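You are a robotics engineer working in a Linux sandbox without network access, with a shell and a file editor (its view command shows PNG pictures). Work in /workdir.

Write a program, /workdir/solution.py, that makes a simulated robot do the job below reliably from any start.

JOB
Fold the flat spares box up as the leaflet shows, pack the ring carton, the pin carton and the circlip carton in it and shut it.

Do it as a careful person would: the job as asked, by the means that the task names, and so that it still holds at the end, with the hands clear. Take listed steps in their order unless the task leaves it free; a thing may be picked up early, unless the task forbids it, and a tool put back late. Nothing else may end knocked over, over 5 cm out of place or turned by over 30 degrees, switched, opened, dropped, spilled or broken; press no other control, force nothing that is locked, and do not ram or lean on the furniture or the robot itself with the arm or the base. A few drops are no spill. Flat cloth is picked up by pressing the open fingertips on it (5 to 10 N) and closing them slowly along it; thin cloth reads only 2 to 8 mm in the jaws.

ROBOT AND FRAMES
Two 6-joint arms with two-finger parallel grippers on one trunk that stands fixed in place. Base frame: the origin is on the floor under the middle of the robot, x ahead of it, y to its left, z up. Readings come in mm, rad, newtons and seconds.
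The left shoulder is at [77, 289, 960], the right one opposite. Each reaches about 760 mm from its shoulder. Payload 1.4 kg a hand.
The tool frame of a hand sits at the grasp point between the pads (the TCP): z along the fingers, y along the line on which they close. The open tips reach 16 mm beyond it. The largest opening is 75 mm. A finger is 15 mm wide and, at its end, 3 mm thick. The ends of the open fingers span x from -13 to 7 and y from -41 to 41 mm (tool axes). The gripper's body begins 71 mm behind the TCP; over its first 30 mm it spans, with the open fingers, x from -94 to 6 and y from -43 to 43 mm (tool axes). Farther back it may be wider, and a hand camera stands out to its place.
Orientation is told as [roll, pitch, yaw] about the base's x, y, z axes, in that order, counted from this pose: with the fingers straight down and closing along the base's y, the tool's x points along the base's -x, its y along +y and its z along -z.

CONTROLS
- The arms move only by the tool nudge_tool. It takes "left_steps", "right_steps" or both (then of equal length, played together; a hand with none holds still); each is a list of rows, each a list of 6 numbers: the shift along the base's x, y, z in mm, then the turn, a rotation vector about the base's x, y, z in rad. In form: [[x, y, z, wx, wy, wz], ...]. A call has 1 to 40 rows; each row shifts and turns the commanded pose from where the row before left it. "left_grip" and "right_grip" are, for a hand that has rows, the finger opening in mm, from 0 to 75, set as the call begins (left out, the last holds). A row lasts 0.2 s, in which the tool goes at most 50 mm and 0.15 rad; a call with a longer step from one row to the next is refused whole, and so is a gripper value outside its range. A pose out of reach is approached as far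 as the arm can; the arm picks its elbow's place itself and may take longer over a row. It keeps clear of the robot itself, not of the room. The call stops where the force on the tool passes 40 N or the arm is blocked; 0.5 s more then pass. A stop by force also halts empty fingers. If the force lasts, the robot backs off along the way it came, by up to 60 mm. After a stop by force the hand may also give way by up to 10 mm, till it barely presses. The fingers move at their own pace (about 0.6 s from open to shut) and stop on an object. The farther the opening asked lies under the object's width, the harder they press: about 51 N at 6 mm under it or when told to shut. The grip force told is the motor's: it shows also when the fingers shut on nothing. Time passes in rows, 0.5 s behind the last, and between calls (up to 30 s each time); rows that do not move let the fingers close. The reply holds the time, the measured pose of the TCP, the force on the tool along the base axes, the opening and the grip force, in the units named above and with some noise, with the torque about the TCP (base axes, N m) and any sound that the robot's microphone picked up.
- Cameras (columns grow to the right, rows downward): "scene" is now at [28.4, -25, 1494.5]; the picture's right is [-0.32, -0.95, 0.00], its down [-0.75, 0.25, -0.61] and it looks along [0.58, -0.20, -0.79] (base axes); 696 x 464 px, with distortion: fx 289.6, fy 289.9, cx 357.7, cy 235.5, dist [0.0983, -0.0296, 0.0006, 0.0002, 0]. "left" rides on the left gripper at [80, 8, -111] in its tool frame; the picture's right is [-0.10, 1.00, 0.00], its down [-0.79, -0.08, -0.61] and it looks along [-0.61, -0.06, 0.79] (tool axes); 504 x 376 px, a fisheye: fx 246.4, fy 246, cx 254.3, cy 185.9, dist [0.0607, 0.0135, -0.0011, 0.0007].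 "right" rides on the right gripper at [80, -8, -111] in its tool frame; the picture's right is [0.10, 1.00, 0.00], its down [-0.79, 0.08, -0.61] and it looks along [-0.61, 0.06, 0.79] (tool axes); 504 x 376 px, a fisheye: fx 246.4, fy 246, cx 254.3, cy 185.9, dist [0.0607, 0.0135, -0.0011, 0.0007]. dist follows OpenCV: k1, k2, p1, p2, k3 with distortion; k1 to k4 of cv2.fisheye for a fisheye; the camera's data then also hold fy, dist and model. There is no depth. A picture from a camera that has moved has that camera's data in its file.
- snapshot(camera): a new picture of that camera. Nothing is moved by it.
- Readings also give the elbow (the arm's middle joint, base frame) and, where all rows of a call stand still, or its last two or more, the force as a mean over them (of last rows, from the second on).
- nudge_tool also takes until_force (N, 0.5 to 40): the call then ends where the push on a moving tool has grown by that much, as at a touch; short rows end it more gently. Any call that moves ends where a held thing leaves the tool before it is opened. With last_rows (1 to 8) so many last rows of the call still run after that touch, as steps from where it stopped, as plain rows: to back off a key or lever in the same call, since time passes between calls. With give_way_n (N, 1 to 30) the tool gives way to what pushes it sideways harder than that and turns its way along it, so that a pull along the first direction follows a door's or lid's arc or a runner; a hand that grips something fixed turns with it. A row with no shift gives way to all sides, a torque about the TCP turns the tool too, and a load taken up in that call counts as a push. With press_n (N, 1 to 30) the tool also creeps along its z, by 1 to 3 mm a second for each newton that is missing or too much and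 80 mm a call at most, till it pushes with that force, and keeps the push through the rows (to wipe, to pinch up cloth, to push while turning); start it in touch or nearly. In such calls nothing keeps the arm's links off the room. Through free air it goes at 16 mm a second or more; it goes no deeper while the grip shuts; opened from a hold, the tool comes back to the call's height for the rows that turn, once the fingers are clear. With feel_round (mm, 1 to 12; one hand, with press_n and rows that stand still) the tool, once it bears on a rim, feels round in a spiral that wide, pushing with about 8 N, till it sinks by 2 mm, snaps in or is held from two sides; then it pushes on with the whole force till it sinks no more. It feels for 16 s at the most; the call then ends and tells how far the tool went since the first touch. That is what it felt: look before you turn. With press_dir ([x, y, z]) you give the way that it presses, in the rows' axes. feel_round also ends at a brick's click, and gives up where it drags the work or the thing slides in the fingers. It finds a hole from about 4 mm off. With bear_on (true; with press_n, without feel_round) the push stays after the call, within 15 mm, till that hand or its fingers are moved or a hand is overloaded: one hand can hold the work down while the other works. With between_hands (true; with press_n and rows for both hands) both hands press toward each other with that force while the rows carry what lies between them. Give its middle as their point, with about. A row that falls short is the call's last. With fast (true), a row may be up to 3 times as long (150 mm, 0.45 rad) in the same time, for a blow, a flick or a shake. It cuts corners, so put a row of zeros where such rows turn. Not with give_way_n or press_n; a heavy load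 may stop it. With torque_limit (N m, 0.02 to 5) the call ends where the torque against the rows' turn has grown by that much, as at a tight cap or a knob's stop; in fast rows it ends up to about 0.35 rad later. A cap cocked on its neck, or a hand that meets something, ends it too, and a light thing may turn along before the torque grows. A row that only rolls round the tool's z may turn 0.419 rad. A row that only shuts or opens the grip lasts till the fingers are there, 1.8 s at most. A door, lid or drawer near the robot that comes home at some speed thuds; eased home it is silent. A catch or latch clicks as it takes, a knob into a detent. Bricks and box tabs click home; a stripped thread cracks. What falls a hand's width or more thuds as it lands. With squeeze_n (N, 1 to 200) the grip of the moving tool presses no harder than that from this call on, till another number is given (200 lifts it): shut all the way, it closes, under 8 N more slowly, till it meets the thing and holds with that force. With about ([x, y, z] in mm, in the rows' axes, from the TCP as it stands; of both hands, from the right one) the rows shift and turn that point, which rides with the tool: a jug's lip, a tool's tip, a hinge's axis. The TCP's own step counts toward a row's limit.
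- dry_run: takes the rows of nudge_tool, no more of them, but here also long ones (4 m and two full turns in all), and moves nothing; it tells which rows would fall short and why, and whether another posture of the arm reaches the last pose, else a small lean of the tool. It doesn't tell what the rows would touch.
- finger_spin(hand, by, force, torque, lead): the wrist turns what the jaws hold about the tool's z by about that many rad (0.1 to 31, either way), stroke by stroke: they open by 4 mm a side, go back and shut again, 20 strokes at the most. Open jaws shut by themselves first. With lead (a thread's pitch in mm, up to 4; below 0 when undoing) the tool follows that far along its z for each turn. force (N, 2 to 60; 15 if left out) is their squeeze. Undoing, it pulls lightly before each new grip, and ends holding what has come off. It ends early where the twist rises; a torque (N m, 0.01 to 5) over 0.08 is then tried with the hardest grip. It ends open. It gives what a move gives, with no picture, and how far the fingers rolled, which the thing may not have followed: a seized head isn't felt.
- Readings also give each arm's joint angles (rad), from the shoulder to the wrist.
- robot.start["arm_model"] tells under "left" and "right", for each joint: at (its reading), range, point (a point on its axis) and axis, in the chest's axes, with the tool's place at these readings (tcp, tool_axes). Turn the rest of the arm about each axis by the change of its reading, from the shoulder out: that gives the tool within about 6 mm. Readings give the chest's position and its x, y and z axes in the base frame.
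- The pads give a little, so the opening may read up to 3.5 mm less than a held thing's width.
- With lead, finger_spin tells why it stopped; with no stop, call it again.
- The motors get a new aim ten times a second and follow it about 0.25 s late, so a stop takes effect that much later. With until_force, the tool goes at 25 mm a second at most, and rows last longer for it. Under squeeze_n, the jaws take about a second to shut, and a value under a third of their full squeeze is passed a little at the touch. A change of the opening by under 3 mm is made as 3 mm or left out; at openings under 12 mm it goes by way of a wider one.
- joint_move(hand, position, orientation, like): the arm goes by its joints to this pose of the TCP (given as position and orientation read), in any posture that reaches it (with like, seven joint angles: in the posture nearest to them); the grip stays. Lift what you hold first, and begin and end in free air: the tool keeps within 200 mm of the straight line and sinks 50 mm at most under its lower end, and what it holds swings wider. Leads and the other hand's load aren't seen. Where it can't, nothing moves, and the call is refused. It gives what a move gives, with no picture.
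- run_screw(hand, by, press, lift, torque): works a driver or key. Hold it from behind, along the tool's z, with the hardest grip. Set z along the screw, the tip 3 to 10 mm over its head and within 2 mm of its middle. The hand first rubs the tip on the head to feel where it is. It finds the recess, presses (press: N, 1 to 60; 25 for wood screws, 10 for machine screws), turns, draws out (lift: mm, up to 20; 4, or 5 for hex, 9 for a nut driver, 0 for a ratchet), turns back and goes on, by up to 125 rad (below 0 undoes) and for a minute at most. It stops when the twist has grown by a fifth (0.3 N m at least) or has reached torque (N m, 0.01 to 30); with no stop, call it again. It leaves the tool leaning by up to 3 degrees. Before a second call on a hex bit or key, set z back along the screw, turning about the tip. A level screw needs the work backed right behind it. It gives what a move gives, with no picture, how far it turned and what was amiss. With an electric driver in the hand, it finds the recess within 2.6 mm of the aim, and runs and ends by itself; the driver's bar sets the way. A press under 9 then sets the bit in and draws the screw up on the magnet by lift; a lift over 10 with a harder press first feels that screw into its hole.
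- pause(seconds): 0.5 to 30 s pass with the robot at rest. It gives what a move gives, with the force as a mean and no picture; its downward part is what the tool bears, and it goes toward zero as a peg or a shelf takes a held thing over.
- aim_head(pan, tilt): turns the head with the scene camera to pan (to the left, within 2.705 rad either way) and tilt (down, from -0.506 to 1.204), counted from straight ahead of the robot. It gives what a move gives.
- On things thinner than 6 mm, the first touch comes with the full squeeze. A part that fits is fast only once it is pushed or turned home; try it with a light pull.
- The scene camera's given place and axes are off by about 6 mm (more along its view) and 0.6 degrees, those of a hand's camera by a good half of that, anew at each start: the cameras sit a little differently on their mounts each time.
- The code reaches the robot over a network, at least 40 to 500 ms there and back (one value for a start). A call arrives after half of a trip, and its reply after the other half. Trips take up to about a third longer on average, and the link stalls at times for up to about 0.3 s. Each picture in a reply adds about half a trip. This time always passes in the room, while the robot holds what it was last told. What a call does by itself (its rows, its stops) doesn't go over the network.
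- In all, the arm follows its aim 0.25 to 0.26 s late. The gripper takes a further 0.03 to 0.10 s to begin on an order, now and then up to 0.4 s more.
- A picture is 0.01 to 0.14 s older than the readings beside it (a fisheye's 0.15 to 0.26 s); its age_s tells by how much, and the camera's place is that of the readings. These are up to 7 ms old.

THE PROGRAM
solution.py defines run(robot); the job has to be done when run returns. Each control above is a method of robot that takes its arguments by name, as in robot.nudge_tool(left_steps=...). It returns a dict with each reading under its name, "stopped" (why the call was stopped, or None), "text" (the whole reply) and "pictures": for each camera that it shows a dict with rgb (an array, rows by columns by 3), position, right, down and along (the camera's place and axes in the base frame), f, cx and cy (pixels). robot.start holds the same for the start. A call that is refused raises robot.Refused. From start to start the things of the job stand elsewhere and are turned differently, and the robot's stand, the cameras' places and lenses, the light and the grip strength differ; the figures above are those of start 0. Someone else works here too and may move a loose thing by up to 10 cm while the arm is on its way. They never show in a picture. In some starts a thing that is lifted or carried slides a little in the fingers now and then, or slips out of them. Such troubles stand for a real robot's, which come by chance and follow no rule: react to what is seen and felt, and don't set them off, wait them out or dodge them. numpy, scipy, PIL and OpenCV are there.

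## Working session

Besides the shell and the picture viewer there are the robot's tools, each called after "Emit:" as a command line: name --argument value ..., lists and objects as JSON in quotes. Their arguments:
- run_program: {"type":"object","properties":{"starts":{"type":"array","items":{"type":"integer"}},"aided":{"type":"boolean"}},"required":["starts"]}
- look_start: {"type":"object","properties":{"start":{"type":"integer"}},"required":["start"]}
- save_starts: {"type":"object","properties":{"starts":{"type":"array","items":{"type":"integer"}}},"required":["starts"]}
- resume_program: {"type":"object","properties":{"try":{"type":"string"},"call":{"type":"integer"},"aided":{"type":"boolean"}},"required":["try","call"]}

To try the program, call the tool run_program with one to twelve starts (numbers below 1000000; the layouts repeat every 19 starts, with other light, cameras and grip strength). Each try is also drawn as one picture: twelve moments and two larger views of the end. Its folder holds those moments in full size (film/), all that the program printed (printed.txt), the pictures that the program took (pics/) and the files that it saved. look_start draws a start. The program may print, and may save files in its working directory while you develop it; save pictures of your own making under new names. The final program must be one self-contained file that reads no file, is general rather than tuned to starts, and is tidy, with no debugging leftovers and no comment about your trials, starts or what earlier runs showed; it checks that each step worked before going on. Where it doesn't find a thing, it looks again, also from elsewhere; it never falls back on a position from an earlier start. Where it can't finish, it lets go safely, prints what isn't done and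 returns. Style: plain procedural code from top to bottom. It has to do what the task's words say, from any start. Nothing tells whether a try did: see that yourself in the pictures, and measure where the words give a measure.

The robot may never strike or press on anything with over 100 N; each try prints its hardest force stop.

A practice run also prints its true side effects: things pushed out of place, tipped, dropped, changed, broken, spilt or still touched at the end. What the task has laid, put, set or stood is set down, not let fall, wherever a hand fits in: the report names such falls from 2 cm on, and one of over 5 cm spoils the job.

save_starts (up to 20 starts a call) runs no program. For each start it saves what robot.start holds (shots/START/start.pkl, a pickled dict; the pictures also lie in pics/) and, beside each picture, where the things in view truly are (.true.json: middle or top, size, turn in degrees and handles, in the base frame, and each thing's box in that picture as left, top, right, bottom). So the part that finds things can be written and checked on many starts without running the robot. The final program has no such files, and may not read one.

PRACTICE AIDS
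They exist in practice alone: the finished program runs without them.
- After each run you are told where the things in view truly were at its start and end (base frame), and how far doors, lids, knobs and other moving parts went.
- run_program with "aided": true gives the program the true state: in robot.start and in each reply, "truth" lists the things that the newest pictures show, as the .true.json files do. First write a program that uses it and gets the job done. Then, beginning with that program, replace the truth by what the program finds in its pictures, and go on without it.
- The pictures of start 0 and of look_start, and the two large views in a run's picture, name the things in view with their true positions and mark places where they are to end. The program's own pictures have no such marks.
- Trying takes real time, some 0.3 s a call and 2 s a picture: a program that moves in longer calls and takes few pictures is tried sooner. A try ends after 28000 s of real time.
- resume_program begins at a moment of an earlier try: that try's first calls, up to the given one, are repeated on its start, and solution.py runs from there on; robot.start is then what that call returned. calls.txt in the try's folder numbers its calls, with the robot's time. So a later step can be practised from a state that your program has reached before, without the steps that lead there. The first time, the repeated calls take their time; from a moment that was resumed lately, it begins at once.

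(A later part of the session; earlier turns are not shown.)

```bash
cd /workdir && cat src/h_hold.py src/i_fold.py src/j_slide.py
```

```text
# ---------------------------------------------------------------- holding the box down

HOLD_FORCE = 16.0
HOLD_SPOTS = {"floor": grid_points([-64, -32, 0, 32, 64], [-40, -20, 0, 20, 40], [HALF_CARD]),
              "front": grid_points([-50, -25, 0, 25, 50], [-68], [24]),
              "rim": grid_points([-50, -25, 0, 25, 50], [-69], [49.6])}
NO_PLAN = SimpleNamespace(total=14.0)


def claw_points(opening, sides=(1, -1)):
    """Points along the edges of the fingers' ends."""
    z = np.r_[np.arange(16, 6, -0.5), np.arange(6, -26, -1.5)]
    back, front, thick = (np.interp(-z, -FINGER[:, 0], FINGER[:, k]) for k in (1, 2, 3))
    edges = [np.stack([x, y, z], 1) for x in (back, front) for y in (0 * thick, thick)]
    edges += [np.array([[x, y, 16] for x in np.linspace(-5, 6, 12) for y in (0, 1.25, 2.5)])]
    return np.vstack([(np.vstack(edges) + [0, opening / 2, 0]) * [1, side, 1] for side in sides])


def lowest_point(rot, opening=0.0):
    """The tool's point that is lowest at each of these rotations."""
    points = claw_points(opening)
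    points = points[points[:, 2] == 16]
    return points[turned(rot, points)[..., 2].argmin(-1)]


def hold_choices(job, hand, support, stages):
    """Ways in which the hand could press on the floor, or pinch the front wall, while the box goes through stages."""
    spots = HOLD_SPOTS[support]
    point = in_box(job, spots)
    if support == "floor":
        toward = bearing(hand, point.mean(0))
        twist, lean, sideways = grid_points([-1.5, -1, -0.5, 0, 0.5, 1, 1.5], [0, 0.2, 0.4, 0.55, 0.7, 0.85],
                                            [-0.5, -0.25, 0, 0.25, 0.5]).T
        rots = hand_rotation(toward + twist, np.hypot(lean, sideways), toward + np.arctan2(sideways, lean))
        square = tool_choices(box_heading(job, EY), [-24, -12, 0, 12, 24], np.arange(-36, 37, 12), [90, 270])
        rots, twist = np.concatenate([rots, square]), np.r_[twist, np.ones(len(square))]
        opening, force, touched, awkward = 0, HOLD_FORCE, (), 0.03 * twist ** 2
    elif support == "rim":
        rots = tool_choices(box_heading(job, EY), [14, 22, 30, 38], np.arange(-36, 37, 12), [90, 270])
        opening, force, touched, awkward = 0, HOLD_FORCE, FRONT_PANELS, 0
    else:
        rots = tool_choices(box_heading(job, EY), [0], np.arange(-40, 41, 10), [90, 270])
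        opening, force, touched, awkward = PINCH_OPENING, HOLD_FORCE / 2, FRONT_PANELS, 0
    positions = point[:, None] - np.einsum("nij,nj->ni", rots, lowest_point(rots))
    spot, pick = np.divmod(np.arange(len(spots) * len(rots)), len(rots))
    rated = path_costs(job, hand, positions.reshape(-1, 1, 3), rots[pick][:, None], opening, [], -force * EZ)
    spot, pick = spot[rated.keep], pick[rated.keep]
    choices = SimpleNamespace(spots=spots[spot], rots=rots[pick], balls=rated.balls[:, 0], aimed=rated.aimed[:, 0],
                              costs=rated.costs + 0.4 + (1 + rots[:, 2, 2] + awkward)[pick])
    arm = job.arms[hand]
    if arm.holds is not None and np.linalg.norm(spots - arm.holds, axis=1).min() < 1:
        present = dict(spots=arm.holds, rots=np.zeros((3, 3)), balls=present_balls(job, hand), costs=job.variety,
                       aimed=aimed_balls(hand, arm.aim, np.zeros(3), 0)[0])
        for key, value in present.items():
            setattr(choices, key, np.concatenate([getattr(choices, key), [value]]))
    gaps = card_gaps(stages[0], choices.balls, touched, FINGER_SIDE != 0)
    for poses in stages[1:]:
        still = ["~" + p.name for p, a, b in zip(PANELS, poses, stages[0]) if np.allclose(a[1], b[1])]
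        gaps = np.minimum(gaps, card_gaps(poses, choices.balls, [*touched, *still], FINGER_SIDE != 0))
    choices.costs += crowding((gaps / np.where(FINGER_SIDE != 0, 1.0, 1.5)).min(-1, initial=99), 4, 14)
    return choices


def hold_strain(job, spots, points, forces):
    """How near the floor, held at each of the spots, comes to tipping or turning under forces at points."""
    box = box_pose(job.x)
    points, forces = local(box, points), forces @ box[1]
    down = HOLD_FORCE - forces[:, 2]
    centres = (HOLD_FORCE * spots[:, None] - forces[:, 2:] * points + forces * points[:, 2:]) / down[:, None]
    twists = np.cross(points - spots[:, None], forces)[..., 2] / down
    return (crowding(-outside(PANELS[0], centres).max(1), 5, 45)
            + 0.5 * (np.abs(twists).max(1) / 20) ** 2)


def best_few(rated, count):
    """Indices into rated of its cheapest candidates whose hands lie well apart."""
    costs, picks = rated.costs.copy(), []
    body = rated.balls[:, rated.balls.shape[1] // 2, [CAMERA_BALL, CAMERA_BALL - 1]].reshape(len(costs), 6)
    while len(picks) < count and len(costs) and costs.min() < 10:
        picks.append(costs.argmin())
        costs[np.linalg.norm(body - body[picks[-1]], axis=1) < 75] = np.inf
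    return picks


def pair_up(job, options, support, stages):
    """Picks the best of the working hand's options that leaves the other hand a way to hold the support down."""
    choices, best = {}, NO_PLAN
    for option in sorted(options, key=lambda o: o.cost):
        if option.cost >= best.total:
            break
        helper = OTHER[option.hand]
        if helper not in choices:
            choices[helper] = hold_choices(job, helper, support, stages)
        holds = choices[helper]
        if len(holds.costs) == 0:
            continue
        costs = holds.costs + (support == "floor") * hold_strain(job, holds.spots, option.points, option.forces)
        for few in np.array_split(np.argsort(costs)[:720], 12):
            few = few[option.cost + costs[few] < best.total]
            if len(few) == 0:
                break
            totals = option.cost + costs[few] + crowding(arms_gap(holds.balls[few], option.balls), 20, 50)
            few, totals = few[totals < best.total], totals[totals < best.total]
            totals += crowding(arms_gap(holds.aimed[few], option.aimed), 14, 30)
            if len(few) and totals.min() < best.total:
                pick, best = few[totals.argmin()], option
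                best.total, best.support, best.spot, best.hold_rot = totals.min(), support, holds.spots[pick], holds.rots[pick]
    return best


def press_down(job, hand, spot, rot):
    """Holds the box down with the shut fingers of one hand."""
    tip = lowest_point(rot)
    if job.arms[hand].holds is not None:
        stand_off(job, hand)
    travel(job, hand, at_tip(in_box(job, spot) + 22 * EZ, rot, tip), 0)
    if spot[2] > HALF_CARD:
        glance(job, hand)
        settle(job, hand, at_tip(in_box(job, spot) + 16 * EZ, rot, tip), tip)
    path = line(tool_pose(job, hand), at_tip(in_box(job, spot), rot, tip), tip=tip, rows=4)
    path = joined(path, *[(path[0][-1:], path[1][-1:])] * 7)
    job.arms[hand].holds = spot
    rising = [0, 0, 0, 0.03, 0.08, 0.15, 0.3, 0.5, 0.7, 0.87, 1]
    if follow(job, {hand: path}, pushes={hand: np.outer(rising, -HOLD_FORCE * EZ)}):
        raise Failed(f"the {hand} hand could not hold the box down")


def pinch_wall(job, hand, spot, rot):
    """Takes a standing wall between the jaws."""
    tip = lowest_point(rot) * [1, 0, 1]
    if job.arms[hand].holds is not None:
        stand_off(job, hand)
    pose = at_tip(in_box(job, spot), rot, tip)
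    travel(job, hand, (pose[0] - rot[:, 2] * 45 / -rot[2, 2], rot), PINCH_OPENING)
    glance(job, hand)
    slide(job, hand, at_tip(in_box(job, spot), rot, tip), 12)
    job.arms[hand].holds = spot
    thinnest, thickest = (5, 14) if job.locked else (0.7, 6)
    if not thinnest < shut_jaws(job, hand, 32) < thickest:
        raise Failed(f"the {hand} hand missed a wall of the box")


def make_room(job, hand, pose):
    """Parks the other hand if it is in the way of this pose."""
    balls = arm_balls(hand, motor_joints(job, hand, *pose)[0], *pose, 0)
    if arms_gap(balls, present_balls(job, OTHER[hand])) < 45:
        park(job, OTHER[hand])


def take_hold(job, plan):
    """Puts the helping hand where the plan wants it, if it is not there yet."""
    helper = OTHER[plan.hand]
    if job.arms[plan.hand].holds is not None:
        stand_off(job, plan.hand)
    if not plan.hold_rot.any():
        return
    make_room(job, helper, at_tip(in_box(job, plan.spot), plan.hold_rot))
    if plan.support == "front":
        pinch_wall(job, helper, plan.spot, plan.hold_rot)
        through(job, helper, [tool_pose(job, helper)[0] - EZ] * 4, plan.hold_rot, np.zeros(3),
                np.outer([0.1, 0.2, 0.35, 0.5], -HOLD_FORCE * EZ))
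    else:
        press_down(job, helper, plan.spot, plan.hold_rot)
    job.arms[helper].hold_aim = job.arms[helper].aim.copy()


# ---------------------------------------------------------------- bending creases

CREASE_MOMENT = 0.92  # N mm for each mm of crease, while it yields
KEPT_SHARE = 0.58     # of the angle at which a crease is held for some seconds


def crease_moment(name):
    panel = PANELS[INDEX[name]]
    on_crease = panel.corners[np.abs((panel.corners - panel.point[:2]) @ panel.way[:2]) < 0.1]
    return CREASE_MOMENT * np.linalg.norm(on_crease[0] - on_crease[-1])


def lever(name, spot):
    """Distance on the flat blank from a crease to a spot."""
    panel = PANELS[INDEX[name]]
    return (spot - panel.point[:2]) @ panel.way[:2]


def crease_angle(poses, k):
    panel = PANELS[k]
    way = poses[panel.parent][1].T @ poses[k][1] @ panel.way
    return np.arctan2(way[2], way @ panel.way)


def push_along(job, plan, track, stride, most, stray):
    """Pushes a panel along a track, a stride (mm) at a time, and harder (by most N at most) while the finger trails.

    The track has points of the plan's tip, the forces there and the panel's normals. It ends where the finger
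    is more than stray off the track. Returns the index reached and the last force.
    """
    fine = np.linspace(0, len(track.points) - 1, 400)
    points = between(track.points, fine)
    length = np.r_[0, np.cumsum(np.linalg.norm(np.diff(points, axis=0), axis=1))]
    at, extra, steer, stalls = 0, 0.0, np.zeros(3), 0
    for _ in range(int(length[-1] / stride) + 8):
        goal = min(np.searchsorted(length, length[at] + stride), len(fine) - 1)
        rows = np.linspace(fine[at], fine[goal], 5)[1:]
        forces = between(track.forces, rows) + extra * between(track.normals, rows) + steer
        rots = turn(between(getattr(track, "turns", 0 * track.points), rows)) @ plan.rot
        through(job, plan.hand, between(track.points, rows), rots, plan.tip, forces, forces)
        here = tip_place(job, plan.hand, plan.tip)
        before, at = at, np.linalg.norm(points - here, axis=1).argmin()
        stalled = length[at] < length[before] + 1
        stalls = stalls + (stalled and (extra >= most or length[at] > length[-1] - 5))
        if np.linalg.norm(here - points[at]) > stray or length[at] > length[-1] - 1.5 or stalls > 1:
            break
        extra = np.clip(extra + 0.13 * (length[goal] - length[at] - 1) + 0.6 * stalled, -1, most)
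        steer = np.clip(steer + track.steering * (points[at] - here), -2, 2)
    return fine[at], forces[-1]


def pad_foot(rots, inward):
    """For open fingers, the outer of which stands on the table: the tool's point at the foot of its pad."""
    sides = -np.sign(rots[:, :, 1] @ inward)
    points = np.einsum("nij,nkj->nki", rots, claw_points(WIDE, [1]) * np.stack([1 + 0 * sides, sides, 1 + 0 * sides], 1)[:, None])
    heights = points[..., 2] - points[..., 2].min(1, keepdims=True)
    rows = np.arange(len(rots))
    pick = np.where(heights <= 2.5, points @ inward, -np.inf).argmax(1)
    return np.einsum("nji,nj->ni", rots, points[rows, pick] - heights[rows, pick, None] * EZ)


def lift_arc(job, lift, spot, shares):
    """The track of an edge's lower corner at shares of a lift, with the stages and the ways out."""
    rises = lift.rise * np.asarray(shares, float)
    angles = fold(job, lift.crease) + rises
    giving = np.minimum(rises / (12 * DEG), 1) + 0.25 * np.maximum(rises / (12 * DEG) - 1, 0) ** 0.7
    stages = [folded(job, {lift.crease: angle, **{name: fold(job, name) + most * give for name, most in lift.giving.items()}})
              for angle, give in zip(angles, giving)]
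    points = np.array([place(poses[INDEX[lift.panel]], [*spot, -HALF_CARD]) for poses in stages])
    crease, pose = PANELS[INDEX[lift.crease]], stages[0][INDEX[lift.crease]]
    axis = pose[1] @ crease.axis
    normals = unit(np.cross(axis, points - place(pose, crease.point)))
    ways = np.cross(normals, axis)
    need = crease_moment(lift.crease) / lever(lift.crease, spot)
    bending = need * np.interp(rises, [0, 0.2, 0.6], [0, 1, 1.15])
    thrust = 3.2 + need + 0.5 * min(job.variety, 2) + 0 * angles
    if points[0, 2] > table_height(job) + 3.5:
        thrust = np.interp(angles, [0.5, 1.1], [2.2 + 0.9 * need, 1.0 + 0.3 * need])
    return SimpleNamespace(stages=stages, points=points, ways=ways, normals=normals, steering=0.0, angles=angles,
                           depth=np.clip(points[0, 2] - table_height(job), 0, 11),
                           forces=bending[:, None] * normals - thrust[:, None] * ways)


def plan_lift(job, lift):
    options = []
    for spot in lift.spots:
        arc = lift_arc(job, lift, spot, [0, 0, 0.35, 0.7, 1])
        stages, points, ways, forces = arc.stages, arc.points - arc.depth * EZ, arc.ways, arc.forces
        points[0], forces[0] = points[0] + 10 * ways[0] + 20 * EZ, 0
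        # The hand is turned a little, so that the lowest corner of the pad meets the edge first.
        askew, lean = grid_points([0, 6, 13], np.arange(-45, 46, 9), [0])[:, :2].T
        choices = np.concatenate([tool_choices(heading_of(-ways[0]) + a * DEG * np.sign(b), [6, 9, 14], [b], [90, 270], False)
                                  for a, b in zip(askew, lean)])
        awkward = np.repeat(0.06 * np.abs(askew - 6), 6) + 2 * (1 + choices[:, 2, 2]) + 8 * np.abs(choices[:, 2, 1]) - 0.8
        tips = pad_foot(choices, -ways[0])
        rots = np.repeat(choices[:, None], len(points), 1)
        positions = points - np.einsum("nkij,nj->nki", rots, tips)
        for hand in HANDS:
            rated = path_costs(job, hand, positions, rots, WIDE, stages, forces, [lift.panel])
            rated.costs += awkward[rated.keep]
            options += [SimpleNamespace(hand=hand, cost=rated.costs[i], balls=rated.balls[i], aimed=rated.aimed[i],
                                        rot=choices[rated.keep[i]], tip=tips[rated.keep[i]], at=spot,
                                        points=points[1:], forces=forces[1:]) for i in best_few(rated, 5)]
    return pair_up(job, options, lift.support, stages[1:])


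def touch_down(job, hand, point, rot, tip):
    """Lowers a fingertip at a point of the table till it sinks no more. Returns whether it met anything."""
    through(job, hand, [point + up * EZ for up in (13, 8, 4, 1, -2)], rot, tip, rest=1)
    for depth in (6, 10, 14):
        before = tip_place(job, hand, tip)[2]
        through(job, hand, [point - (depth - 2) * EZ, point - depth * EZ], rot, tip)
< truncated lines 279-321 >
....06), 14 * DEG)
    doubt(job, set(PANELS[INDEX[lift.panel]].line) - {INDEX[lift.crease]}, 2 * DEG)
    glance(job, hand)


def touch_positions(rots, points, edge_point, outward, push, depth):
    """Tool positions at which the finger (its points) reaches depth past a panel's edge and just touches it,
    and how far from its end it touches."""
    along = np.cross(outward, push)
    axis = rots[..., 2] - (rots[..., 2] @ along)[:, None] * along
    inward = np.where((axis @ push < 0)[:, None], unit(axis), -outward)
    sideways = np.cross(along, -inward)
    cloud = turned(rots, points)
    deep, lead = np.einsum("cnj,cj->cn", cloud, inward), np.einsum("cnj,cj->cn", cloud, sideways)
    deepest = deep.max(1)
    counted = deep > deepest[:, None] - depth
    lead = np.where(counted, lead, -np.inf)
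    near = np.exp((lead - lead.max(1, keepdims=True)) / 0.7)
    middle = (near * (cloud @ along)).sum(1) / near.sum(1)
    short = deepest - (near * deep).sum(1) / near.sum(1)
    return (edge_point + inward * (depth - deepest)[:, None] - sideways * (lead.max(1) + HALF_CARD)[:, None]
            - along * middle[:, None]), short


def stroke_stages(job, stroke, count):
    """The panels' poses at even steps of a stroke, and the size of its push at each."""
    angles = np.array([list(key.values()) for key in stroke.keys])
    length = np.r_[0, np.cumsum(np.abs(np.diff(angles, axis=0)).max(1) + 1e-6)]
    steps = np.linspace(0, length[-1], count)
    stages = [folded(job, {name: np.interp(s, length, angles[:, k]) for k, name in enumerate(stroke.keys[0])})
              for s in steps]
    return stages, np.interp(steps, length, stroke.pushes)


def stroke_path(job, stroke, spot, rots, points, stages, sizes):
    """Tool positions and forces (candidate, stage) of a push on a panel."""
    positions, forces, shorts = [], [], []
    for poses, size in zip(stages, sizes):
        origin, axes = poses[INDEX[stroke.panel]]
        outward, push = axes @ stroke.outward, axes[:, 2]
        position, short = touch_positions(rots, points, place((origin, axes), [*spot, 0]), outward, push, stroke.depth)
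        low = position[:, 2] + turned(rots, points[points[:, 2] == 16])[..., 2].min(1) - table_height(job)
        positions.append(position + np.maximum(4 - low, 0)[:, None] * EZ)
        slant = -(rots[..., 2] @ push) / np.maximum(-(rots[..., 2] @ outward) - 0.15, 0.01)
        forces.append(size * (push - np.clip(slant + 0.3, 0, stroke.thrust)[:, None] * outward))
        shorts.append(short)
    return np.stack(positions, 1), np.stack(forces, 1), np.stack(shorts, 1)


def entry_shift(stroke, stages, rots):
    """From where the finger first touches to where it waits, clear of the panel."""
    push = stages[0][INDEX[stroke.panel]][1][:, 2]
    across = push - (rots[..., 2] @ push)[..., None] * rots[..., 2]
    return -9 * unit(across * [1, 1, 0])


def plan_stroke(job, stroke):
    stages, sizes = stroke_stages(job, stroke, 5)
    normals = np.array([poses[INDEX[stroke.panel]][1][:, 2] for poses in stages])
    choices = tool_choices(heading_of(normals.sum(0)), np.arange(-42, 43, 14), np.arange(-42, 43, 14), np.arange(0, 360, 30))
    points = claw_points(0)[::3]
    options = []
    for spot in stroke.spots:
        contacts = np.array([place(poses[INDEX[stroke.panel]], [*spot, 0]) for poses in stages])
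        for hand in HANDS:
            near = choices[motor_joints(job, hand, contacts[2] - choices @ TIP, choices)[1] > -0.15]
            if len(near) == 0:
                continue
            positions, forces, shorts = stroke_path(job, stroke, spot, near, points, stages, sizes)
            waiting = positions[:, :1] + entry_shift(stroke, stages, near)[:, None] + 25 * EZ
            rated = path_costs(job, hand, np.concatenate([waiting, positions], 1),
                               np.repeat(near[:, None], len(stages) + 1, 1), 0, stages[:1] + stages,
                               np.concatenate([0 * waiting, forces], 1), [stroke.panel], FINGER_SIDE != 0)
            near, positions, forces = near[rated.keep], positions[rated.keep], forces[rated.keep]
            reach = np.linalg.norm(positions + (near @ TIP)[:, None] - contacts, axis=-1)
            rated.costs += (1.5 * (1 + near[:, 2, 2]) + 0.12 * ((reach / stroke.depth - 1) ** 2).sum(1)
                            + 2 * np.maximum(-(near[:, :, 2] @ normals[:2].T) - 0.85, 0).sum(1)
                            + stroke.by_tip * (shorts[rated.keep, :2].mean(1) / stroke.depth
                                               + 3.3 * np.maximum(-(near[:, :, 2] @ normals[0]) - 0.25, 0)))
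            options += [SimpleNamespace(hand=hand, cost=rated.costs[i], balls=rated.balls[i], aimed=rated.aimed[i],
                                        rot=near[i], tip=np.zeros(3), at=spot, points=contacts, forces=forces[i])
                        for i in best_few(rated, 6)]
    return pair_up(job, options, stroke.support, stages)


def play_stroke(job, stroke, plan):
    """Pushes a panel round with the shut fingers, holds it till the crease has set, and lets it come back."""
    hand, rot = plan.hand, plan.rot
    take_hold(job, plan)
    for last in (False, True):
        stages, sizes = stroke_stages(job, stroke, 20)
        positions, forces, _ = (a[0] for a in stroke_path(job, stroke, plan.at, rot[None], claw_points(0), stages, sizes))
        waiting = positions[0] + entry_shift(stroke, stages, rot)
        if not last:
            travel(job, hand, (waiting + 25 * EZ, rot), 0)
            glance(job, hand)
    normals = np.array([poses[INDEX[stroke.panel]][1][:, 2] for poses in stages])
    forces *= np.minimum(np.arange(1, len(stages) + 1) / 3, 1)[:, None]
    through(job, hand, [waiting + 22 * EZ, waiting + 12 * EZ, waiting + 4 * EZ, waiting, positions[0]], rot, plan.tip)
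    track = SimpleNamespace(points=positions, forces=forces, normals=normals, steering=0.08)
    reached, force = push_along(job, plan, track, stroke.stride, stroke.extra, 14)
    wait(job, 4)
    back = np.linspace(reached, stroke.back * reached, 10)[1:]
    fading = (force @ between(normals, reached)) * np.linspace(0.7, -0.3, len(back)).clip(0)
    leaving = between(positions, back[-1]) - 5 * between(normals, back[-1]) * [1, 1, 0]
    fading = np.vstack([fading[:, None] * between(normals, back), np.zeros((3, 3))])
    through(job, hand, [*between(positions, back), leaving, leaving + 12 * EZ, leaving + 26 * EZ], rot, plan.tip,
            fading, fading, free=True)
    held = np.interp(reached, np.arange(len(stages)), [crease_angle(poses, INDEX[stroke.panel]) for poses in stages])
    expect(job, stroke.panel, max(fold(job, stroke.panel), KEPT_SHARE * held), 18 * DEG)
    doubt(job, PANELS[INDEX[stroke.panel]].line[:-1], 7 * DEG)
    glance(job, hand)


# ---------------------------------------------------------------- sliding the box to where the hands can work

def stand_poses(job, stands):
    """Poses of the box for rows of x, y and yaw."""
    return np.concatenate([stands[..., :2], np.full_like(stands[..., :1], job.x[2])], -1), spin(2, stands[..., 2])


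def stand_costs(job, stands):
    """Rates places for the box by its room from other things and by how well the table bears its floor."""
    poses = panel_poses((np.zeros(3), np.eye(3)), job.x[FOLDS])
    outline = np.vstack([place(pose, EDGES.at[EDGES.panel == k][::4]) for k, pose in enumerate(poses)])
    origins, rots = stand_poses(job, stands)
    points = origins[..., None, :] + turned(rots, outline)
    gaps = np.minimum(thing_gaps(job, points), block_gaps(SHELF_POSE, SHELF_HALF, points) - 10).min(-1)
    floor = origins[..., None, :] + turned(rots, grid_points([-WALL_U, WALL_U], [-WALL_V, WALL_V], [0]))
    return crowding(gaps, 8, 28) + 3 * (~on_table(job, floor)).sum(-1)


def wall_pinches(job):
    """Spots and tool rotations, in the box frame, at which a standing wall can be pinched, and what they cost."""
    leans = np.arange(-40, 41, 10)
    if job.locked:
        walls = [(HOLD_SPOTS["front"][::2], tool_choices(np.pi / 2, [0], leans, [90, 270]))]
    else:
        walls = [(grid_points([s * (WALL_U + 24 / np.tan(fold(job, "side" + TAG[s])))], [-30, 0, 30], [24]),
                  tool_choices(heading_of(-s * EX), [12, 0, -10], leans, [90, 270]))
                 for s in (-1, 1) if fold(job, "side" + TAG[s]) > 62 * DEG]
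    pairs = [(spot, rot) for spots, rots in walls for spot in spots for rot in rots]
    return np.reshape([p[0] for p in pairs], (-1, 3)), np.reshape([p[1] for p in pairs], (-1, 3, 3))


def slide_pieces(job, route):
    """Splits a route of the box into pieces that one pinch each can do. Returns None if it cannot be done."""
    spots, rots = wall_pinches(job)
    held = spots - np.einsum("nij,nj->ni", rots, lowest_point(rots) * [1, 0, 1])
    origins, axes = stand_poses(job, route)
    positions, turns = origins + np.einsum("kij,nj->nki", axes, held), axes @ rots[:, None]
    touched = FRONT_PANELS if job.locked else ("side-", "side+")
    balls = arm_balls("left", np.zeros((len(rots), 6)), positions[:, 0], turns[:, 0], PINCH_OPENING)
    gaps = card_gaps(present_panels(job), balls, touched, FINGER_SIDE != 0)[:, :-len(LINK_BALLS)].min(1)
    costs = np.full((2,) + positions.shape[:2], np.inf)
    for i, hand in enumerate(HANDS):
        for k in range(len(route)):
            rated = path_costs(job, hand, positions[:, k, None], turns[:, k, None], PINCH_OPENING, [], np.zeros(3))
            costs[i, rated.keep, k] = rated.costs + (crowding(gaps, 3, 10) + 2 * (1 + rots[:, 2, 2]))[rated.keep]
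    pieces, first = [], 0
    while first < len(route) - 1:
        worst = np.maximum.accumulate(costs[..., first:], -1)
        steps = (worst < 3).sum(-1) - 1
        if steps.max() < 1 or len(pieces) > 3:
            return None
        i, n = np.unravel_index(worst[..., steps.max()].argmin(), steps.shape)
        pieces.append(SimpleNamespace(hand=HANDS[i], spot=spots[n], rot=rots[n],
                                      route=route[first:first + steps.max() + 1]))
        first += steps.max()
    return pieces


def plan_slide(job, goal):
    """A clear way for the box to the place goal, as pieces, or None."""
    start, count = job.x[STAND], 120
    moves = np.tile([*(goal - start)[:2], wrap(goal[2] - start[2])], (count, 1))
    if abs(moves[0, 2]) > 2:
        moves[::2, 2] -= np.sign(moves[0, 2]) * 2 * np.pi
    share = np.linspace(0, 1, int(np.linalg.norm(moves[0] * [1, 1, 300]) / 22) + 6)[:, None]
    bows = job.random.normal(0, 1, (2, count, 1, 3)) * np.linspace(0, 1, count)[:, None, None] * [80, 80, 0.3]
    routes = start + share * moves[:, None] + bows[0] * np.sin(np.pi * share) + bows[1] * np.sin(2 * np.pi * share) / 2
    crowded = stand_costs(job, routes)
    crowded = (crowded - crowded[0, 0] * (1 - share[:, 0]) ** 2).max(1)
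    lengths = np.linalg.norm(np.diff(routes, axis=1) * [1, 1, 200], axis=-1).sum(1)
    for k in np.argsort(crowded + lengths / 200)[:3]:
        pieces = slide_pieces(job, routes[k]) if crowded[k] < 2.5 else None
        if pieces:
            return pieces
    return None


def slide_box(job, piece):
    """Pinches a wall and slides the box along a route."""
    hand = piece.hand
    park(job, OTHER[hand])
    pinch_wall(job, hand, piece.spot, box_pose(job.x)[1] @ piece.rot)
    tool, box, thickness = tool_pose(job, hand), box_pose(job.x), job.arms[hand].opening
    held = local(box, tool[0]), box[1].T @ tool[1]
    share = np.linspace(0, 1, 2 * len(piece.route))
    route = between(piece.route, share * (len(piece.route) - 1))
    off = job.x[STAND] - route[0]
    origins, axes = stand_poses(job, route + np.outer(1 - share, [*off[:2], wrap(off[2])]))
    origins[:-1, 2] += 3
    stopped = follow(job, {hand: (origins + axes @ held[0], axes @ held[1])})
    tool = tool_pose(job, hand)
    rot = tool[1] @ held[1].T
    job.x[STAND] = *(tool[0] - rot @ held[0])[:2], heading_of(rot[:, 0])
    loosen(job, 6, 3 * DEG)
    if stopped or job.arms[hand].opening < thickness - 1.2:
        raise Failed("the box did not follow the hand")
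    stand_off(job, hand)
    aim_head(job, heading_of(job.x))
    glance(job, hand)


def imagined(job, stand):
    """A copy of the job with the box at another place and both hands free."""
    trial = twin(job)
    trial.x[STAND] = stand
    trial.arms = {hand: SimpleNamespace(**{**vars(arm), "holds": None}) for hand, arm in job.arms.items()}
    return trial


def stands_to_try(job, liked):
    """Free places for the box, well apart, from those nearest to a liked one or to its mirror image on."""
    stands = grid_points(np.arange(260, 541, 15), np.arange(-300, 301, 15), np.arange(-180, 180, 7.5) * DEG)

    def apart(other):
        offsets = stands - other
        return np.hypot(np.hypot(offsets[:, 0], 0.6 * offsets[:, 1]), 130 * wrap(offsets[:, 2]))

    ranks = np.min([np.minimum(apart([x, y, yaw * DEG]), apart([x, -y, np.pi - yaw * DEG])) for x, y, yaw in liked], 0)
    ranks += 0.12 * apart(job.x[STAND])
    nearest = np.argsort(ranks)[:4000]
    stands, ranks = stands[nearest], ranks[nearest]
    costs = stand_costs(job, stands)
    ranks = np.where(costs < 1.5, ranks + 25 * costs, np.inf)
    picks = []
    while len(picks) < 24 and np.isfinite(ranks.min()):
        picks.append(stands[ranks.argmin()])
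        ranks[apart(picks[-1]) < 32] = np.inf
    return picks


def find_plan(job, move):
    """Plans a move. Where the hands cannot do it well, the box is first slid to a better place."""
    plan = move.planner(job, move)
    if plan.total > move.fair and len(wall_pinches(job)[0]):
        best, pieces = plan.total - 1, []
        for tried, stand in enumerate(stands_to_try(job, move.liked)):
            if best < move.fair - 1 + 0.15 * tried and pieces:
                break
            total = move.planner(imagined(job, stand), move).total
            way = plan_slide(job, stand) if total < best else None
            if way:
                best, pieces = total, way
        for piece in pieces:
            slide_box(job, piece)
        if pieces:
            plan = move.planner(job, move)
    if plan is NO_PLAN:
        raise Failed("the hands cannot get at the box")
    return plan


def let_go(job):
    """Frees both hands and parks them."""
    for hand in sorted(HANDS, key=lambda h: job.arms[h].holds is not None):
        if np.linalg.norm(tool_pose(job, hand)[0] - park_pose(hand)[0]) > 40:
            stand_off(job, hand, 45)
    for hand in sorted(HANDS, key=lambda h: -tool_pose(job, h)[0][2]):
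        park(job, hand)


def try_move(job, move, attempt):
    """Plans and plays a move; later attempts go about it differently. After trouble it lets go and looks again."""
    job.variety = 0.7 * attempt
    try:
        move.player(job, move, find_plan(job, move))
    except (Failed, job.robot.Refused):
        let_go(job)
        doubt(job, PANELS[INDEX[move.panel]].line, 20 * DEG)
        look_again(job)
    job.variety = 0.0
```

```bash
cd /workdir && sed -n 108,165p src/i_fold.py; echo ......; sed -n 20,62p src/b_state.py
```

```text
    """Lowers a fingertip at a point of the table till it sinks no more. Returns whether it met anything."""
    through(job, hand, [point + up * EZ for up in (13, 8, 4, 1, -2)], rot, tip, rest=1)
    for depth in (6, 10, 14):
        before = tip_place(job, hand, tip)[2]
        through(job, hand, [point - (depth - 2) * EZ, point - depth * EZ], rot, tip)
        if before - tip_place(job, hand, tip)[2] < 1.0 and tip_place(job, hand, tip)[2] > point[2] - depth + 4:
            return True
    return False


def meet_edge(job, plan, arc):
    """Sets the outer fingertip down beside an edge and slides it home. Returns where it is, from the edge."""
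    hand, rot, tip = plan.hand, plan.rot, plan.tip
    foot, out = arc.points[0] - arc.depth * EZ, unit(arc.ways[0] * [1, 1, 0])
    if arc.depth > 10:
        through(job, hand, [foot + 8 * out + up * EZ for up in (14, 6, 2, 0)], rot, tip)
        on_table = False
    else:
        on_table = touch_down(job, hand, foot + 6 * out, rot, tip)
    here = tip_place(job, hand, tip)
    goal = np.r_[foot[:2], here[2] if on_table else max(here[2], foot[2] - 9)]
    share = np.minimum(np.arange(1, 9) / 5, 1)[:, None]
    forces = -2.5 * share * out
    if on_table:
        forces = between(np.array([-4 * EZ, -7 * out - 4.5 * EZ, arc.forces[0] - 1.5 * EZ]), [0, .3, .6, .8, 1, 1, 1.5, 2])
    through(job, hand, here + share * (goal - here), rot, tip, forces, forces)
    miss = tip_place(job, hand, tip) - arc.points[0]
    return miss - max(miss @ out - 2, 0) * out


def lift_edge(job, lift, plan):
    """Pushes the pad of an open finger against a low edge and carries it up by friction."""
    hand, rot, tip = plan.hand, plan.rot, plan.tip
    take_hold(job, plan)
    arc = lift_arc(job, lift, plan.at, [0])
    travel(job, hand, at_tip(arc.points[0] + 8 * unit(arc.ways[0] * [1, 1, 0]) + 20 * EZ, rot, tip), WIDE)
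    glance(job, hand)
    arc = lift_arc(job, lift, plan.at, np.linspace(0, 1, 13))
    angles = arc.angles
    arc.points = arc.points + meet_edge(job, plan, arc)
    reached, force = push_along(job, plan, arc, lift.stride * (1 if arc.depth < 3.5 else 1.5), 2.5, 6)
    wait(job, 2)
    back = between(arc.points, reached * np.array([1, 0.9, 0.75, 0.6]))
    out = unit(arc.ways[0] * [1, 1, 0])
    leaving = [*back[:2], back[2] + 2 * out, back[3] + 9 * out, back[3] + 12 * out + 12 * EZ, back[3] + 12 * out + 28 * EZ]
    fading = np.outer([0.55, 0.25, 0, 0, 0, 0], force)
    through(job, hand, leaving, rot, tip, fading, fading, free=True)
    expect(job, lift.crease, max(angles[0], 0.6 * np.interp(reached, np.arange(13), angles) - 0.06), 14 * DEG)
    doubt(job, set(PANELS[INDEX[lift.panel]].line) - {INDEX[lift.crease]}, 2 * DEG)
    glance(job, hand)


def touch_positions(rots, points, edge_point, outward, push, depth):
    """Tool positions at which the finger (its points) reaches depth past a panel's edge and just touches it,
    and how far from its end it touches."""
    along = np.cross(outward, push)
    axis = rots[..., 2] - (rots[..., 2] @ along)[:, None] * along
    inward = np.where((axis @ push < 0)[:, None], unit(axis), -outward)
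......

def told_tool(reply, hand):
    rot = Rotation.from_euler("xyz", reply[hand + "_orientation"]).as_matrix() @ DOWN
    return np.array(reply[hand + "_position"], float), rot


def new_job(robot):
    start = robot.start
    spread = np.concatenate([[1, 1, 15, 1e-4, 1e-4, 1e-2], [1e-3] * 14, [4, 4, 6, .008, .008, .008],
                             ARM_SPREAD, ARM_SPREAD])
    job = SimpleNamespace(robot=robot, x=np.zeros(len(spread)), cov=np.diag(spread ** 2), arms={}, reply=start,
                          cartons={}, packed={}, leaflet=(np.array([3000.0, 0, 0]), np.eye(3)), table=None,
                          clicks=0, locked=False, random=np.random.default_rng(0), variety=0.0)
    job.x[2] = TABLE_GUESS + HALF_CARD
    for hand in HANDS:
        tool = told_tool(start, hand)
        camera = told_pose(start["pictures"][hand])
        q = solve_joints(hand, *tool)[0]
        job.arms[hand] = SimpleNamespace(
            q=q, aim=q.copy(), way=np.zeros(6), opening=start[hand + "_grip_width"], lost=0.001,
            mount=(local(tool, camera[0]), tool[1].T @ camera[1]), lag_scale=np.ones(6), holds=None,
            hold_aim=None, gripping=False, load=None)
    return job


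def box_pose(x):
    return x[:3].copy(), spin(2, x[5]) @ spin(1, x[4]) @ spin(0, x[3])


def in_box(job, point):
    return place(box_pose(job.x), point)


def box_heading(job, way):
    """Base-frame heading of a level direction of the box frame."""
    return job.x[5] + heading_of(way)


def table_height(job):
    return job.x[2] - HALF_CARD


def present_panels(job):
```

```bash
cd /workdir && cat src/k_walls.py src/l_lid.py
```

```text
# ---------------------------------------------------------------- walls and ears

FLAT_STANDS = [(420, 50, 0)]  # x, y and yaw (degrees) at which the hands get at the flat box well


def lift_move(crease, panel, spots, rise, giving=None, stride=10):
    return SimpleNamespace(planner=plan_lift, player=lift_edge, liked=FLAT_STANDS, fair=3.5, support="floor",
                           crease=crease, panel=panel, spots=np.array(spots, float), rise=rise * DEG,
                           giving=giving or {}, stride=stride)


def stroke_move(panel, keys, pushes, spots, depth, by_tip=0, stride=24, thrust=0, extra=1.2, back=0.25):
    """keys are the crease angles that the stroke passes, pushes the forces there."""
    return SimpleNamespace(planner=plan_stroke, player=play_stroke, liked=FLAT_STANDS, fair=3.5, support="floor",
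                           panel=panel, keys=keys, pushes=pushes, spots=np.array(spots, float),
                           outward=np.sign(spots[0][0]) * EX, depth=depth, by_tip=by_tip, stride=stride,
                           thrust=thrust, extra=extra, back=back)


def side_move(job, s):
    name = "side" + TAG[s]
    now, spots = fold(job, name), [(s * 144.6, v) for v in (0, -45, 45)]
    if now < 28 * DEG:
        return lift_move(name, name, spots, 36 if now < 6 * DEG else 68)
    return stroke_move(name, [{name: now}, {name: 140 * DEG}], [3, 3.4], spots, 11, stride=18, thrust=1, extra=3)


def raise_sides(job):
    for s in sorted(TAG, key=lambda s: plan_lift(job, lift_move("side" + TAG[s], "side" + TAG[s], [(s * 144.6, 0)], 36)).total):
        name, misses = "side" + TAG[s], 0
        while fold(job, name) < 70 * DEG:
            if misses > 4:
                raise Failed("a side wall does not stand up")
            before = fold(job, name)
            try_move(job, side_move(job, s), misses)
            misses += fold(job, name) < before + 5 * DEG


def ear_move(job, end, s, attempt):
    name, wall = end + " ear" + TAG[s], "side" + TAG[s]
    now, upright = fold(job, name), fold(job, wall)
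    keys = [{name: now, wall: upright},
            {name: now + 20 * DEG, wall: max(upright, 88 * DEG) if now < 40 * DEG else upright},
            {name: max(90 * DEG, now + 25 * DEG), wall: upright},
            {name: min(132 + 10 * attempt, 150) * DEG, wall: upright - 5 * DEG}]
    return stroke_move(name, keys, [0.9] * 4, [(s * 141, 114.3 * (1 if end == "back" else -1))], 27, by_tip=3, back=0.3)


def fold_ears(job):
    for end in ("front", "back"):
        for s in TAG:
            for attempt in range(6):
                if fold(job, end + " ear" + TAG[s]) > 65 * DEG:
                    break
                try_move(job, ear_move(job, end, s, attempt), attempt)
            else:
                raise Failed("an ear does not stay folded in")
    for s in TAG:
        name = "side" + TAG[s]
        if fold(job, name) < 72 * DEG:
            spots = [(s * 144.6, v) for v in (0, -30, 30)]
            try_move(job, stroke_move(name, [{name: fold(job, name)}, {name: 92 * DEG}], [1, 1.5], spots, 11, extra=1), 0)


def front_move(job):
    spots = [(u, -170.6) for u in (0, -15, 15)]
    return lift_move("front", "inner", spots, 36 if fold(job, "front") < 6 * DEG else 55)


def raise_front(job):
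    for attempt in range(7):
        if fold(job, "front") > 24 * DEG:
            return
        try_move(job, front_move(job), max(attempt - 1, 0))
    raise Failed("the front wall does not come up")


# ---------------------------------------------------------------- rolling the inner wall over

ROLL_OPENING = 66.0


def roll_track(job, stages, sizes, u):
    """The track on which a fingertip curls the inner front wall over."""
    poses = [stage[INDEX["inner"]] for stage in stages]
    normals = np.array([pose[1][:, 2] for pose in poses])
    points = np.array([place(pose, [u, -158, -HALF_CARD]) for pose in poses])
    back = np.clip(normals @ box_pose(job.x)[1][:, 1], 0, 1)[:, None]
    return SimpleNamespace(points=points - normals * back * (2.5 + 3 * back ** 4), normals=normals,
                           forces=sizes[:, None] * normals, steering=0.1)


def plan_roll(job, move):
    inward = box_pose(job.x)[1][:, 1]
    stages, sizes = stroke_stages(job, move, 6)
    choices = tool_choices(heading_of(inward), [0], np.arange(-45, 46, 7.5), [90, 270], False)
    tips = lowest_point(choices) * [1, 0, 1] + np.sign(choices[:, :, 1] @ inward)[:, None] * EY * ROLL_OPENING / 2
    tips[np.abs(choices[:, 2, 0]) < 0.01, 0] = TIP[0]
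    options = []
    for u in (0, -12, 12):
        track = roll_track(job, stages, sizes, u)
        points = np.vstack([track.points, in_box(job, [[u, -32, 52], [u, -46, 6]])])
        forces = np.vstack([track.forces, -14 * EZ, -4 * EZ])
        rots = np.repeat(choices[:, None], len(points), 1)
        positions = points - np.einsum("nkij,nj->nki", rots, tips)
        for hand in HANDS:
            rated = path_costs(job, hand, positions, rots, ROLL_OPENING, stages, forces, ["inner", "rim"], FINGER_SIDE != 0)
            rated.costs += 3 * (1 + choices[rated.keep, 2, 2]) + 0.01 * abs(u)
            options += [SimpleNamespace(hand=hand, cost=rated.costs[i], balls=rated.balls[i], aimed=rated.aimed[i],
                                        rot=choices[rated.keep[i]], tip=tips[rated.keep[i]], at=u,
                                        points=track.points, forces=track.forces) for i in best_few(rated, 5)]
    return pair_up(job, options, "floor", stages)


def box_tip(job, plan):
    return local(box_pose(job.x), tip_place(job, plan.hand, plan.tip))


def lean_on(job, plan, point, force, rows=5):
    """Takes the plan's tip to a point, while its push changes to force (both in the box frame)."""
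    forces = np.linspace(plan.force, box_pose(job.x)[1] @ force, rows + 1)[1:]
    points = np.linspace(tip_place(job, plan.hand, plan.tip), in_box(job, point), rows + 1)[1:]
    plan.force = forces[-1]
    through(job, plan.hand, points, plan.rot, plan.tip, forces, forces)


def capture_ears(job, plan):
    """Presses and eases the inner wall by turns till it has drawn the side walls in and slips past the ears."""
    for _ in range(8):
        lean_on(job, plan, [plan.at, -32, min(box_tip(job, plan)[2], 56) - 3], [0, -3, -14])
        for _ in range(3):
            if box_tip(job, plan)[2] < 42:
                return
            wait(job, 4)
        lean_on(job, plan, [plan.at, -35, box_tip(job, plan)[2] + 4], [0, 0, 0])
        wait(job, 1)
    raise Failed("the inner wall does not go down")


def roll_over(job, move, plan):
    """Curls the inner wall over with one finger of the open hand, and pinches it against the front wall."""
    hand, rot, tip = plan.hand, plan.rot, plan.tip
    take_hold(job, plan)
    behind = plan.points[0] - 12 * unit(plan.forces[0] * [1, 1, 0])
    travel(job, hand, at_tip(behind + 20 * EZ, rot, tip), ROLL_OPENING)
    glance(job, hand)
    move.keys[0] = {name: fold(job, name) for name in move.keys[0]}
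    track = roll_track(job, *stroke_stages(job, move, 30), plan.at)
    inward = box_pose(job.x)[1][:, 1]
    through(job, hand, [track.points[0] - a * inward + b * EZ for a, b in ((14, 10), (12, 0), (5, 0), (0, 0))], rot, tip)
    for name, angle in (("front", 55), ("rim", 45), ("inner", 25)):
        expect(job, name, angle * DEG, 25 * DEG)
    plan.force = push_along(job, plan, track, 14, 1, 16)[1]
    capture_ears(job, plan)
    lean_on(job, plan, [plan.at, -46, 4], [0, -4, -5])
    lean_on(job, plan, [plan.at, -46, 3], [0, -4, -4])
    middle = tip * [1, 0, 1]
    job.arms[hand].gripping = True
    for opening, squeeze in ((30, 20), (0, 20), (0, 35)):
        path = line(tool_pose(job, hand), at_tip(in_box(job, [plan.at, -68, 3]), rot, middle), tip=middle, rows=5)
        follow(job, {hand: path}, {hand: opening}, rest=3, pushes={hand: -3 * EZ}, squeeze_n=squeeze)
    if not 5 < job.arms[hand].opening < 13:
        raise Failed("the inner wall was not caught")
    for name, angle in (("front", 90), ("rim", 78), ("inner", 101), ("side-", 88.5), ("side+", 88.5),
                        ("front ear-", 90), ("front ear+", 90)):
        expect(job, name, angle * DEG, 2 * DEG)
    stand_off(job, hand, 68)
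    press_tabs(job, hand, rot)


def press_tabs(job, hand, rot):
    """Presses on the rim till both tabs have clicked home."""
    plan = SimpleNamespace(hand=hand, rot=rot, tip=lowest_point(rot), force=np.zeros(3))
    slide(job, hand, at_tip(in_box(job, [0, -67, 72]), rot, plan.tip), 12, grip=0, tip=plan.tip, rest=2)
    glance(job, hand)
    for u in (0, -25, 25):
        lean_on(job, plan, [u, -67.5, 62], [0, 0, 0])
        lean_on(job, plan, [u, -67.5, 56], [0, 0, 0], 2)
        for force in (3, 8, 14, 20):
            lean_on(job, plan, [u, -67.5, 50], [0, 0, -force])
            if job.clicks >= 2 and force > 3:
                break
        lean_on(job, plan, [u, -67.5, 52], [0, 0, 0])
        lean_on(job, plan, [u, -67.5, 72], [0, 0, 0])
        if job.clicks >= 2:
            break
    glance(job, hand)
    job.locked = job.clicks >= 2 and fold(job, "front") > 84 * DEG


def roll_move(job):
    names = ("front", "rim", "inner")
    keys = [{name: fold(job, name) for name in names}]
    keys += [{name: max(angle * DEG, fold(job, name)) for name, angle in zip(names, angles)}
             for angles in ((90, 6, 5), (94, 30, 14), (94, 58, 20))]
    return SimpleNamespace(planner=plan_roll, player=roll_over, liked=FLAT_STANDS, fair=3.5, panel="inner", keys=keys,
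                           pushes=[0.5, 2.3, 4.5, 6])


def lock_front(job):
    job.clicks = 0
    for attempt in range(5):
        try_move(job, roll_move(job), attempt)
        if job.locked:
            return
    raise Failed("the inner wall's tabs have not clicked home")


def back_ear_move(job, s):
    name = "back ear" + TAG[s]
    keys = [{name: fold(job, name)}, {name: 110 * DEG}, {name: 155 * DEG}]
    return stroke_move(name, keys, [0.4, 0.9, 1], [(s * 141, 110.3)], 20, back=0.2)


def square_back_ears(job):
    for s in TAG:
        for attempt in range(2):
            if fold(job, "back ear" + TAG[s]) < 84 * DEG:
                try_move(job, back_ear_move(job, s), attempt)


# ---------------------------------------------------------------- back wall, wings and flap

WING_STANDS = [(435, 45, 32), (440, 110, 45)]
ANY_GRIP = [(slant, up) for slant in (-30, -15, 0, 15, 30) for up in (1, -1)]


def grip_frames(spot, grips):
    """Tool poses in a panel's frame whose fingertips reach over its far edge to spot.

    Each grip is a slant (degrees) and the sign of the tool's y along the panel's normal.
    """
    ways = [(-spin(2, slant * DEG) @ EY, up * EZ) for slant, up in grips]
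    rots = np.array([np.column_stack([np.cross(up, way), up, way]) for way, up in ways])
    return np.array([*spot, 0]) - rots @ TIP, rots


def grip_path(stages, name, frames):
    """Tool poses (candidate, stage) that ride with a panel."""
    poses = [stage[INDEX[name]] for stage in stages]
    return np.stack([place(pose, frames[0]) for pose in poses], 1), np.stack([pose[1] @ frames[1] for pose in poses], 1)


def bending_wrench(job, poses, name, spot):
    """Force and moment at a spot of a panel that hold the creases between it and the floor at their angles."""
    point = place(poses[INDEX[name]], [*spot, 0])
    rows, moments = [], []
    for k in PANELS[INDEX[name]].line:
        panel, rest = PANELS[k], job.x[FOLDS][k - 1]
        axis = poses[k][1] @ panel.axis
        rows.append(np.r_[np.cross(axis, point - place(poses[k], panel.point)), 150 * axis])
        strain = (crease_angle(poses, k) - rest) / max(13 * DEG, 0.9 * rest)
        moments.append(crease_moment(panel.name) * np.clip(strain, -1, 1))
    return np.linalg.lstsq(np.array(rows), moments, rcond=0.02)[0] * [1, 1, 1, 150, 150, 150]


def key_stages(job, keys, count):
    return stroke_stages(job, SimpleNamespace(keys=keys, pushes=np.zeros(len(keys))), count)[0]


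def plan_grip(job, move):
    """Each of the move's ways lists crease angles: it is held at the last but one and let go at the last."""
    options = []
    for keys in move.ways:
        stages = key_stages(job, keys[:-1], 7) + [folded(job, keys[-1])]
        stages = stages[:1] + stages + stages[-1:]
        for spot in move.spots:
            frames = grip_frames(spot, move.grips)
            positions, rots = grip_path(stages, move.panel, frames)
            positions[:, [0, -1]] -= move.approach * rots[..., 2][:, [0, -1]]
            wrenches = np.array([bending_wrench(job, poses, move.panel, spot) for poses in stages])
            wrenches[-2:] = 0
            for hand in HANDS:
                rated = path_costs(job, hand, positions, rots, 3, stages, wrenches, move.touched, FINGER_SIDE != 0)
                options += [SimpleNamespace(hand=hand, cost=rated.costs[i] + 1 + rots[k, :, 2, 2].max(),
                                            balls=rated.balls[i], aimed=rated.aimed[i], rot=rots[k, 0], at=spot,
                                            frame=(frames[0][k:k + 1], frames[1][k:k + 1]), keys=list(keys),
                                            points=positions[k] + rots[k] @ TIP, forces=wrenches[:, :3])
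                            for i, k in enumerate(rated.keep)]
    return pair_up(job, options, move.support, stages)


def riding_path(move, plan, stages):
    positions, rots = grip_path(stages, move.panel, plan.frame)
    return positions[0], rots[0]


def turn_gripped(job, move, plan):
    """Shuts the jaws on a panel, turns it, holds it till its creases have set, turns it back and lets go."""
    hand = plan.hand
    stages = key_stages(job, plan.keys[:-1], 30)
    path = riding_path(move, plan, stages)
    wrenches = np.array([bending_wrench(job, poses, move.panel, plan.at) for poses in stages])
    job.arms[hand].gripping = True
    follow(job, {hand: (path[0][:1], path[1][:1])}, {hand: 0}, rest=8, squeeze_n=45)
    if not 0.7 < job.arms[hand].opening < 7:
        raise Failed(f"the {hand} hand missed the card")
    if follow(job, {hand: path}, pushes={hand: wrenches}) or job.arms[hand].opening < 0.7:
        raise Failed(f"the {hand} hand lost the card")
    for name, (angle, spread) in move.resting.items():
        expect(job, name, angle * DEG, spread * DEG)
    wait(job, 3)
    path = riding_path(move, plan, key_stages(job, plan.keys[-2:], 12))
    follow(job, {hand: path}, pushes={hand: np.linspace(0.8, 0, 12)[:, None] * wrenches[-1]})
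    open_jaws(job, hand, 26)
    position, rot = tool_pose(job, hand)
    slide(job, hand, (position - (move.approach + 5) * rot[:, 2], rot), 12)
    glance(job, hand)


def grip_and_turn(job, move, plan):
    hand = plan.hand
    take_hold(job, plan)
    position, rot = (a[0] for a in riding_path(move, plan, [present_panels(job)]))
    travel(job, hand, (position - move.approach * rot[:, 2], rot), 45)
    glance(job, hand)
    plan.keys[0] = {name: fold(job, name) for name in plan.keys[0]}
    pose = tuple(a[0] for a in riding_path(move, plan, [present_panels(job)]))
    slide(job, hand, pose, 10)
    settle(job, hand, pose)
    turn_gripped(job, move, plan)


def scoop_path(job, move, plan):
    """Tool positions by which the lower finger gets under the raised lid and lifts it into the jaws."""
    stages = key_stages(job, [{name: fold(job, name) for name in plan.keys[0]}, plan.keys[0]], 12)
    edge = np.array([place(poses[INDEX["flap"]], [plan.at[0], 292, 0]) for poses in stages])
    end, rot = (a[0] for a in riding_path(move, plan, stages[-1:]))
    normal, steps = stages[-1][INDEX["lid"]][1][:, 2], np.arange(12)
    return (end + edge - edge[-1] + np.outer(np.interp(steps, [0, 2, 8, 11], [8, 22, 22, 0]), normal)
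            - np.outer(np.interp(steps, [0, 3, 9], [34, 34, 0]), rot[:, 2])), rot, normal


def scoop_and_turn(job, move, plan):
    hand = plan.hand
    take_hold(job, plan)
    path, rot, normal = scoop_path(job, move, plan)
    travel(job, hand, (path[0] - 40 * rot[:, 2], rot), 48)
    glance(job, hand)
    path, rot, normal = scoop_path(job, move, plan)
    slide(job, hand, (path[0], rot), 12)
    through(job, hand, path[1:10], rot, np.zeros(3), np.outer(np.minimum(np.arange(9) / 3, 1), 0.9 * normal))
    turn_gripped(job, move, plan)


def angles_of(names, *rows):
    return [{name: angle * DEG for name, angle in zip(names, row)} for row in rows]


def lid_edge_move(job):
    return lift_move("lid", "flap", [(u, 292) for u in (0, -40, 40)], 40, {"back": 7 * DEG, "flap": 4 * DEG}, 45)


def back_move(job):
    ways = [angles_of(("back", "lid"), (max(10, fold(job, "back") / DEG), 42), (50, 32), (88, lid), (51, lid))
            for lid in (12, 4)]
    return SimpleNamespace(planner=plan_grip, player=scoop_and_turn, liked=FLAT_STANDS, fair=4.0, support="floor",
                           panel="lid", ways=ways, spots=[(u, 234) for u in (-40, 0, 40)], grips=ANY_GRIP,
                           touched=["lid", "flap"], approach=20, resting={"back": (44, 12), "lid": (17, 12)})


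def raise_back(job):
    for attempt in range(8):
        if fold(job, "back") > 33 * DEG:
            return
        low = place(present_panels(job)[INDEX["flap"]], [0, 292, 0])[2] < job.x[2] + 32
        try_move(job, lid_edge_move(job) if low else back_move(job), max(attempt - 1, 0))
    raise Failed("the back wall does not come up")


def wing_move(job, s):
    name = "wing" + TAG[s]
    back, now = fold(job, "back") / DEG, fold(job, name) / DEG
    ways = [angles_of(("back", name), (back, now), (back + more, now + 40), (back + more, 157), (back + more, 91))
            for more in (0, -15, 15)]
    resting = {name: (89, 3), "back": (back, 12), "lid": (fold(job, "lid") / DEG, 6), "flap": (-8, 7)}
    return SimpleNamespace(planner=plan_grip, player=grip_and_turn, liked=WING_STANDS, fair=3.5, support="front",
                           panel=name, ways=ways, spots=[(s * 122, 220)], grips=[(-s * a, -s) for a in (0, 10, 20, 30)],
                           touched=[name, "lid", "~flap"], approach=45, resting=resting)


def flap_move(job):
    names = ("back", "lid", "flap")
    ways = [angles_of(names, [fold(job, name) / DEG for name in names], (back, 14, 102), (back, 14, 60))
            for back in (25, 15)]
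    return SimpleNamespace(planner=plan_grip, player=grip_and_turn, liked=WING_STANDS + FLAT_STANDS, fair=4.0,
                           support="front", panel="flap", ways=ways, spots=[(u, 272) for u in (-20, 0, 20)],
                           grips=ANY_GRIP, touched=["flap"], approach=45,
                           resting={"flap": (57, 4), "back": (20, 14), "lid": (13, 7)})


def fold_wings(job):
    for s in TAG:
        for attempt in range(5):
            if fold(job, "wing" + TAG[s]) > (81 if attempt < 3 else 76) * DEG:
                break
            try_move(job, wing_move(job, s), attempt)
        else:
            raise Failed("a wing of the lid does not stay folded in")
    for attempt in range(5):
        if fold(job, "flap") > 43 * DEG:
            return
        try_move(job, flap_move(job), attempt)
    raise Failed("the lid's flap does not stay folded in")
```

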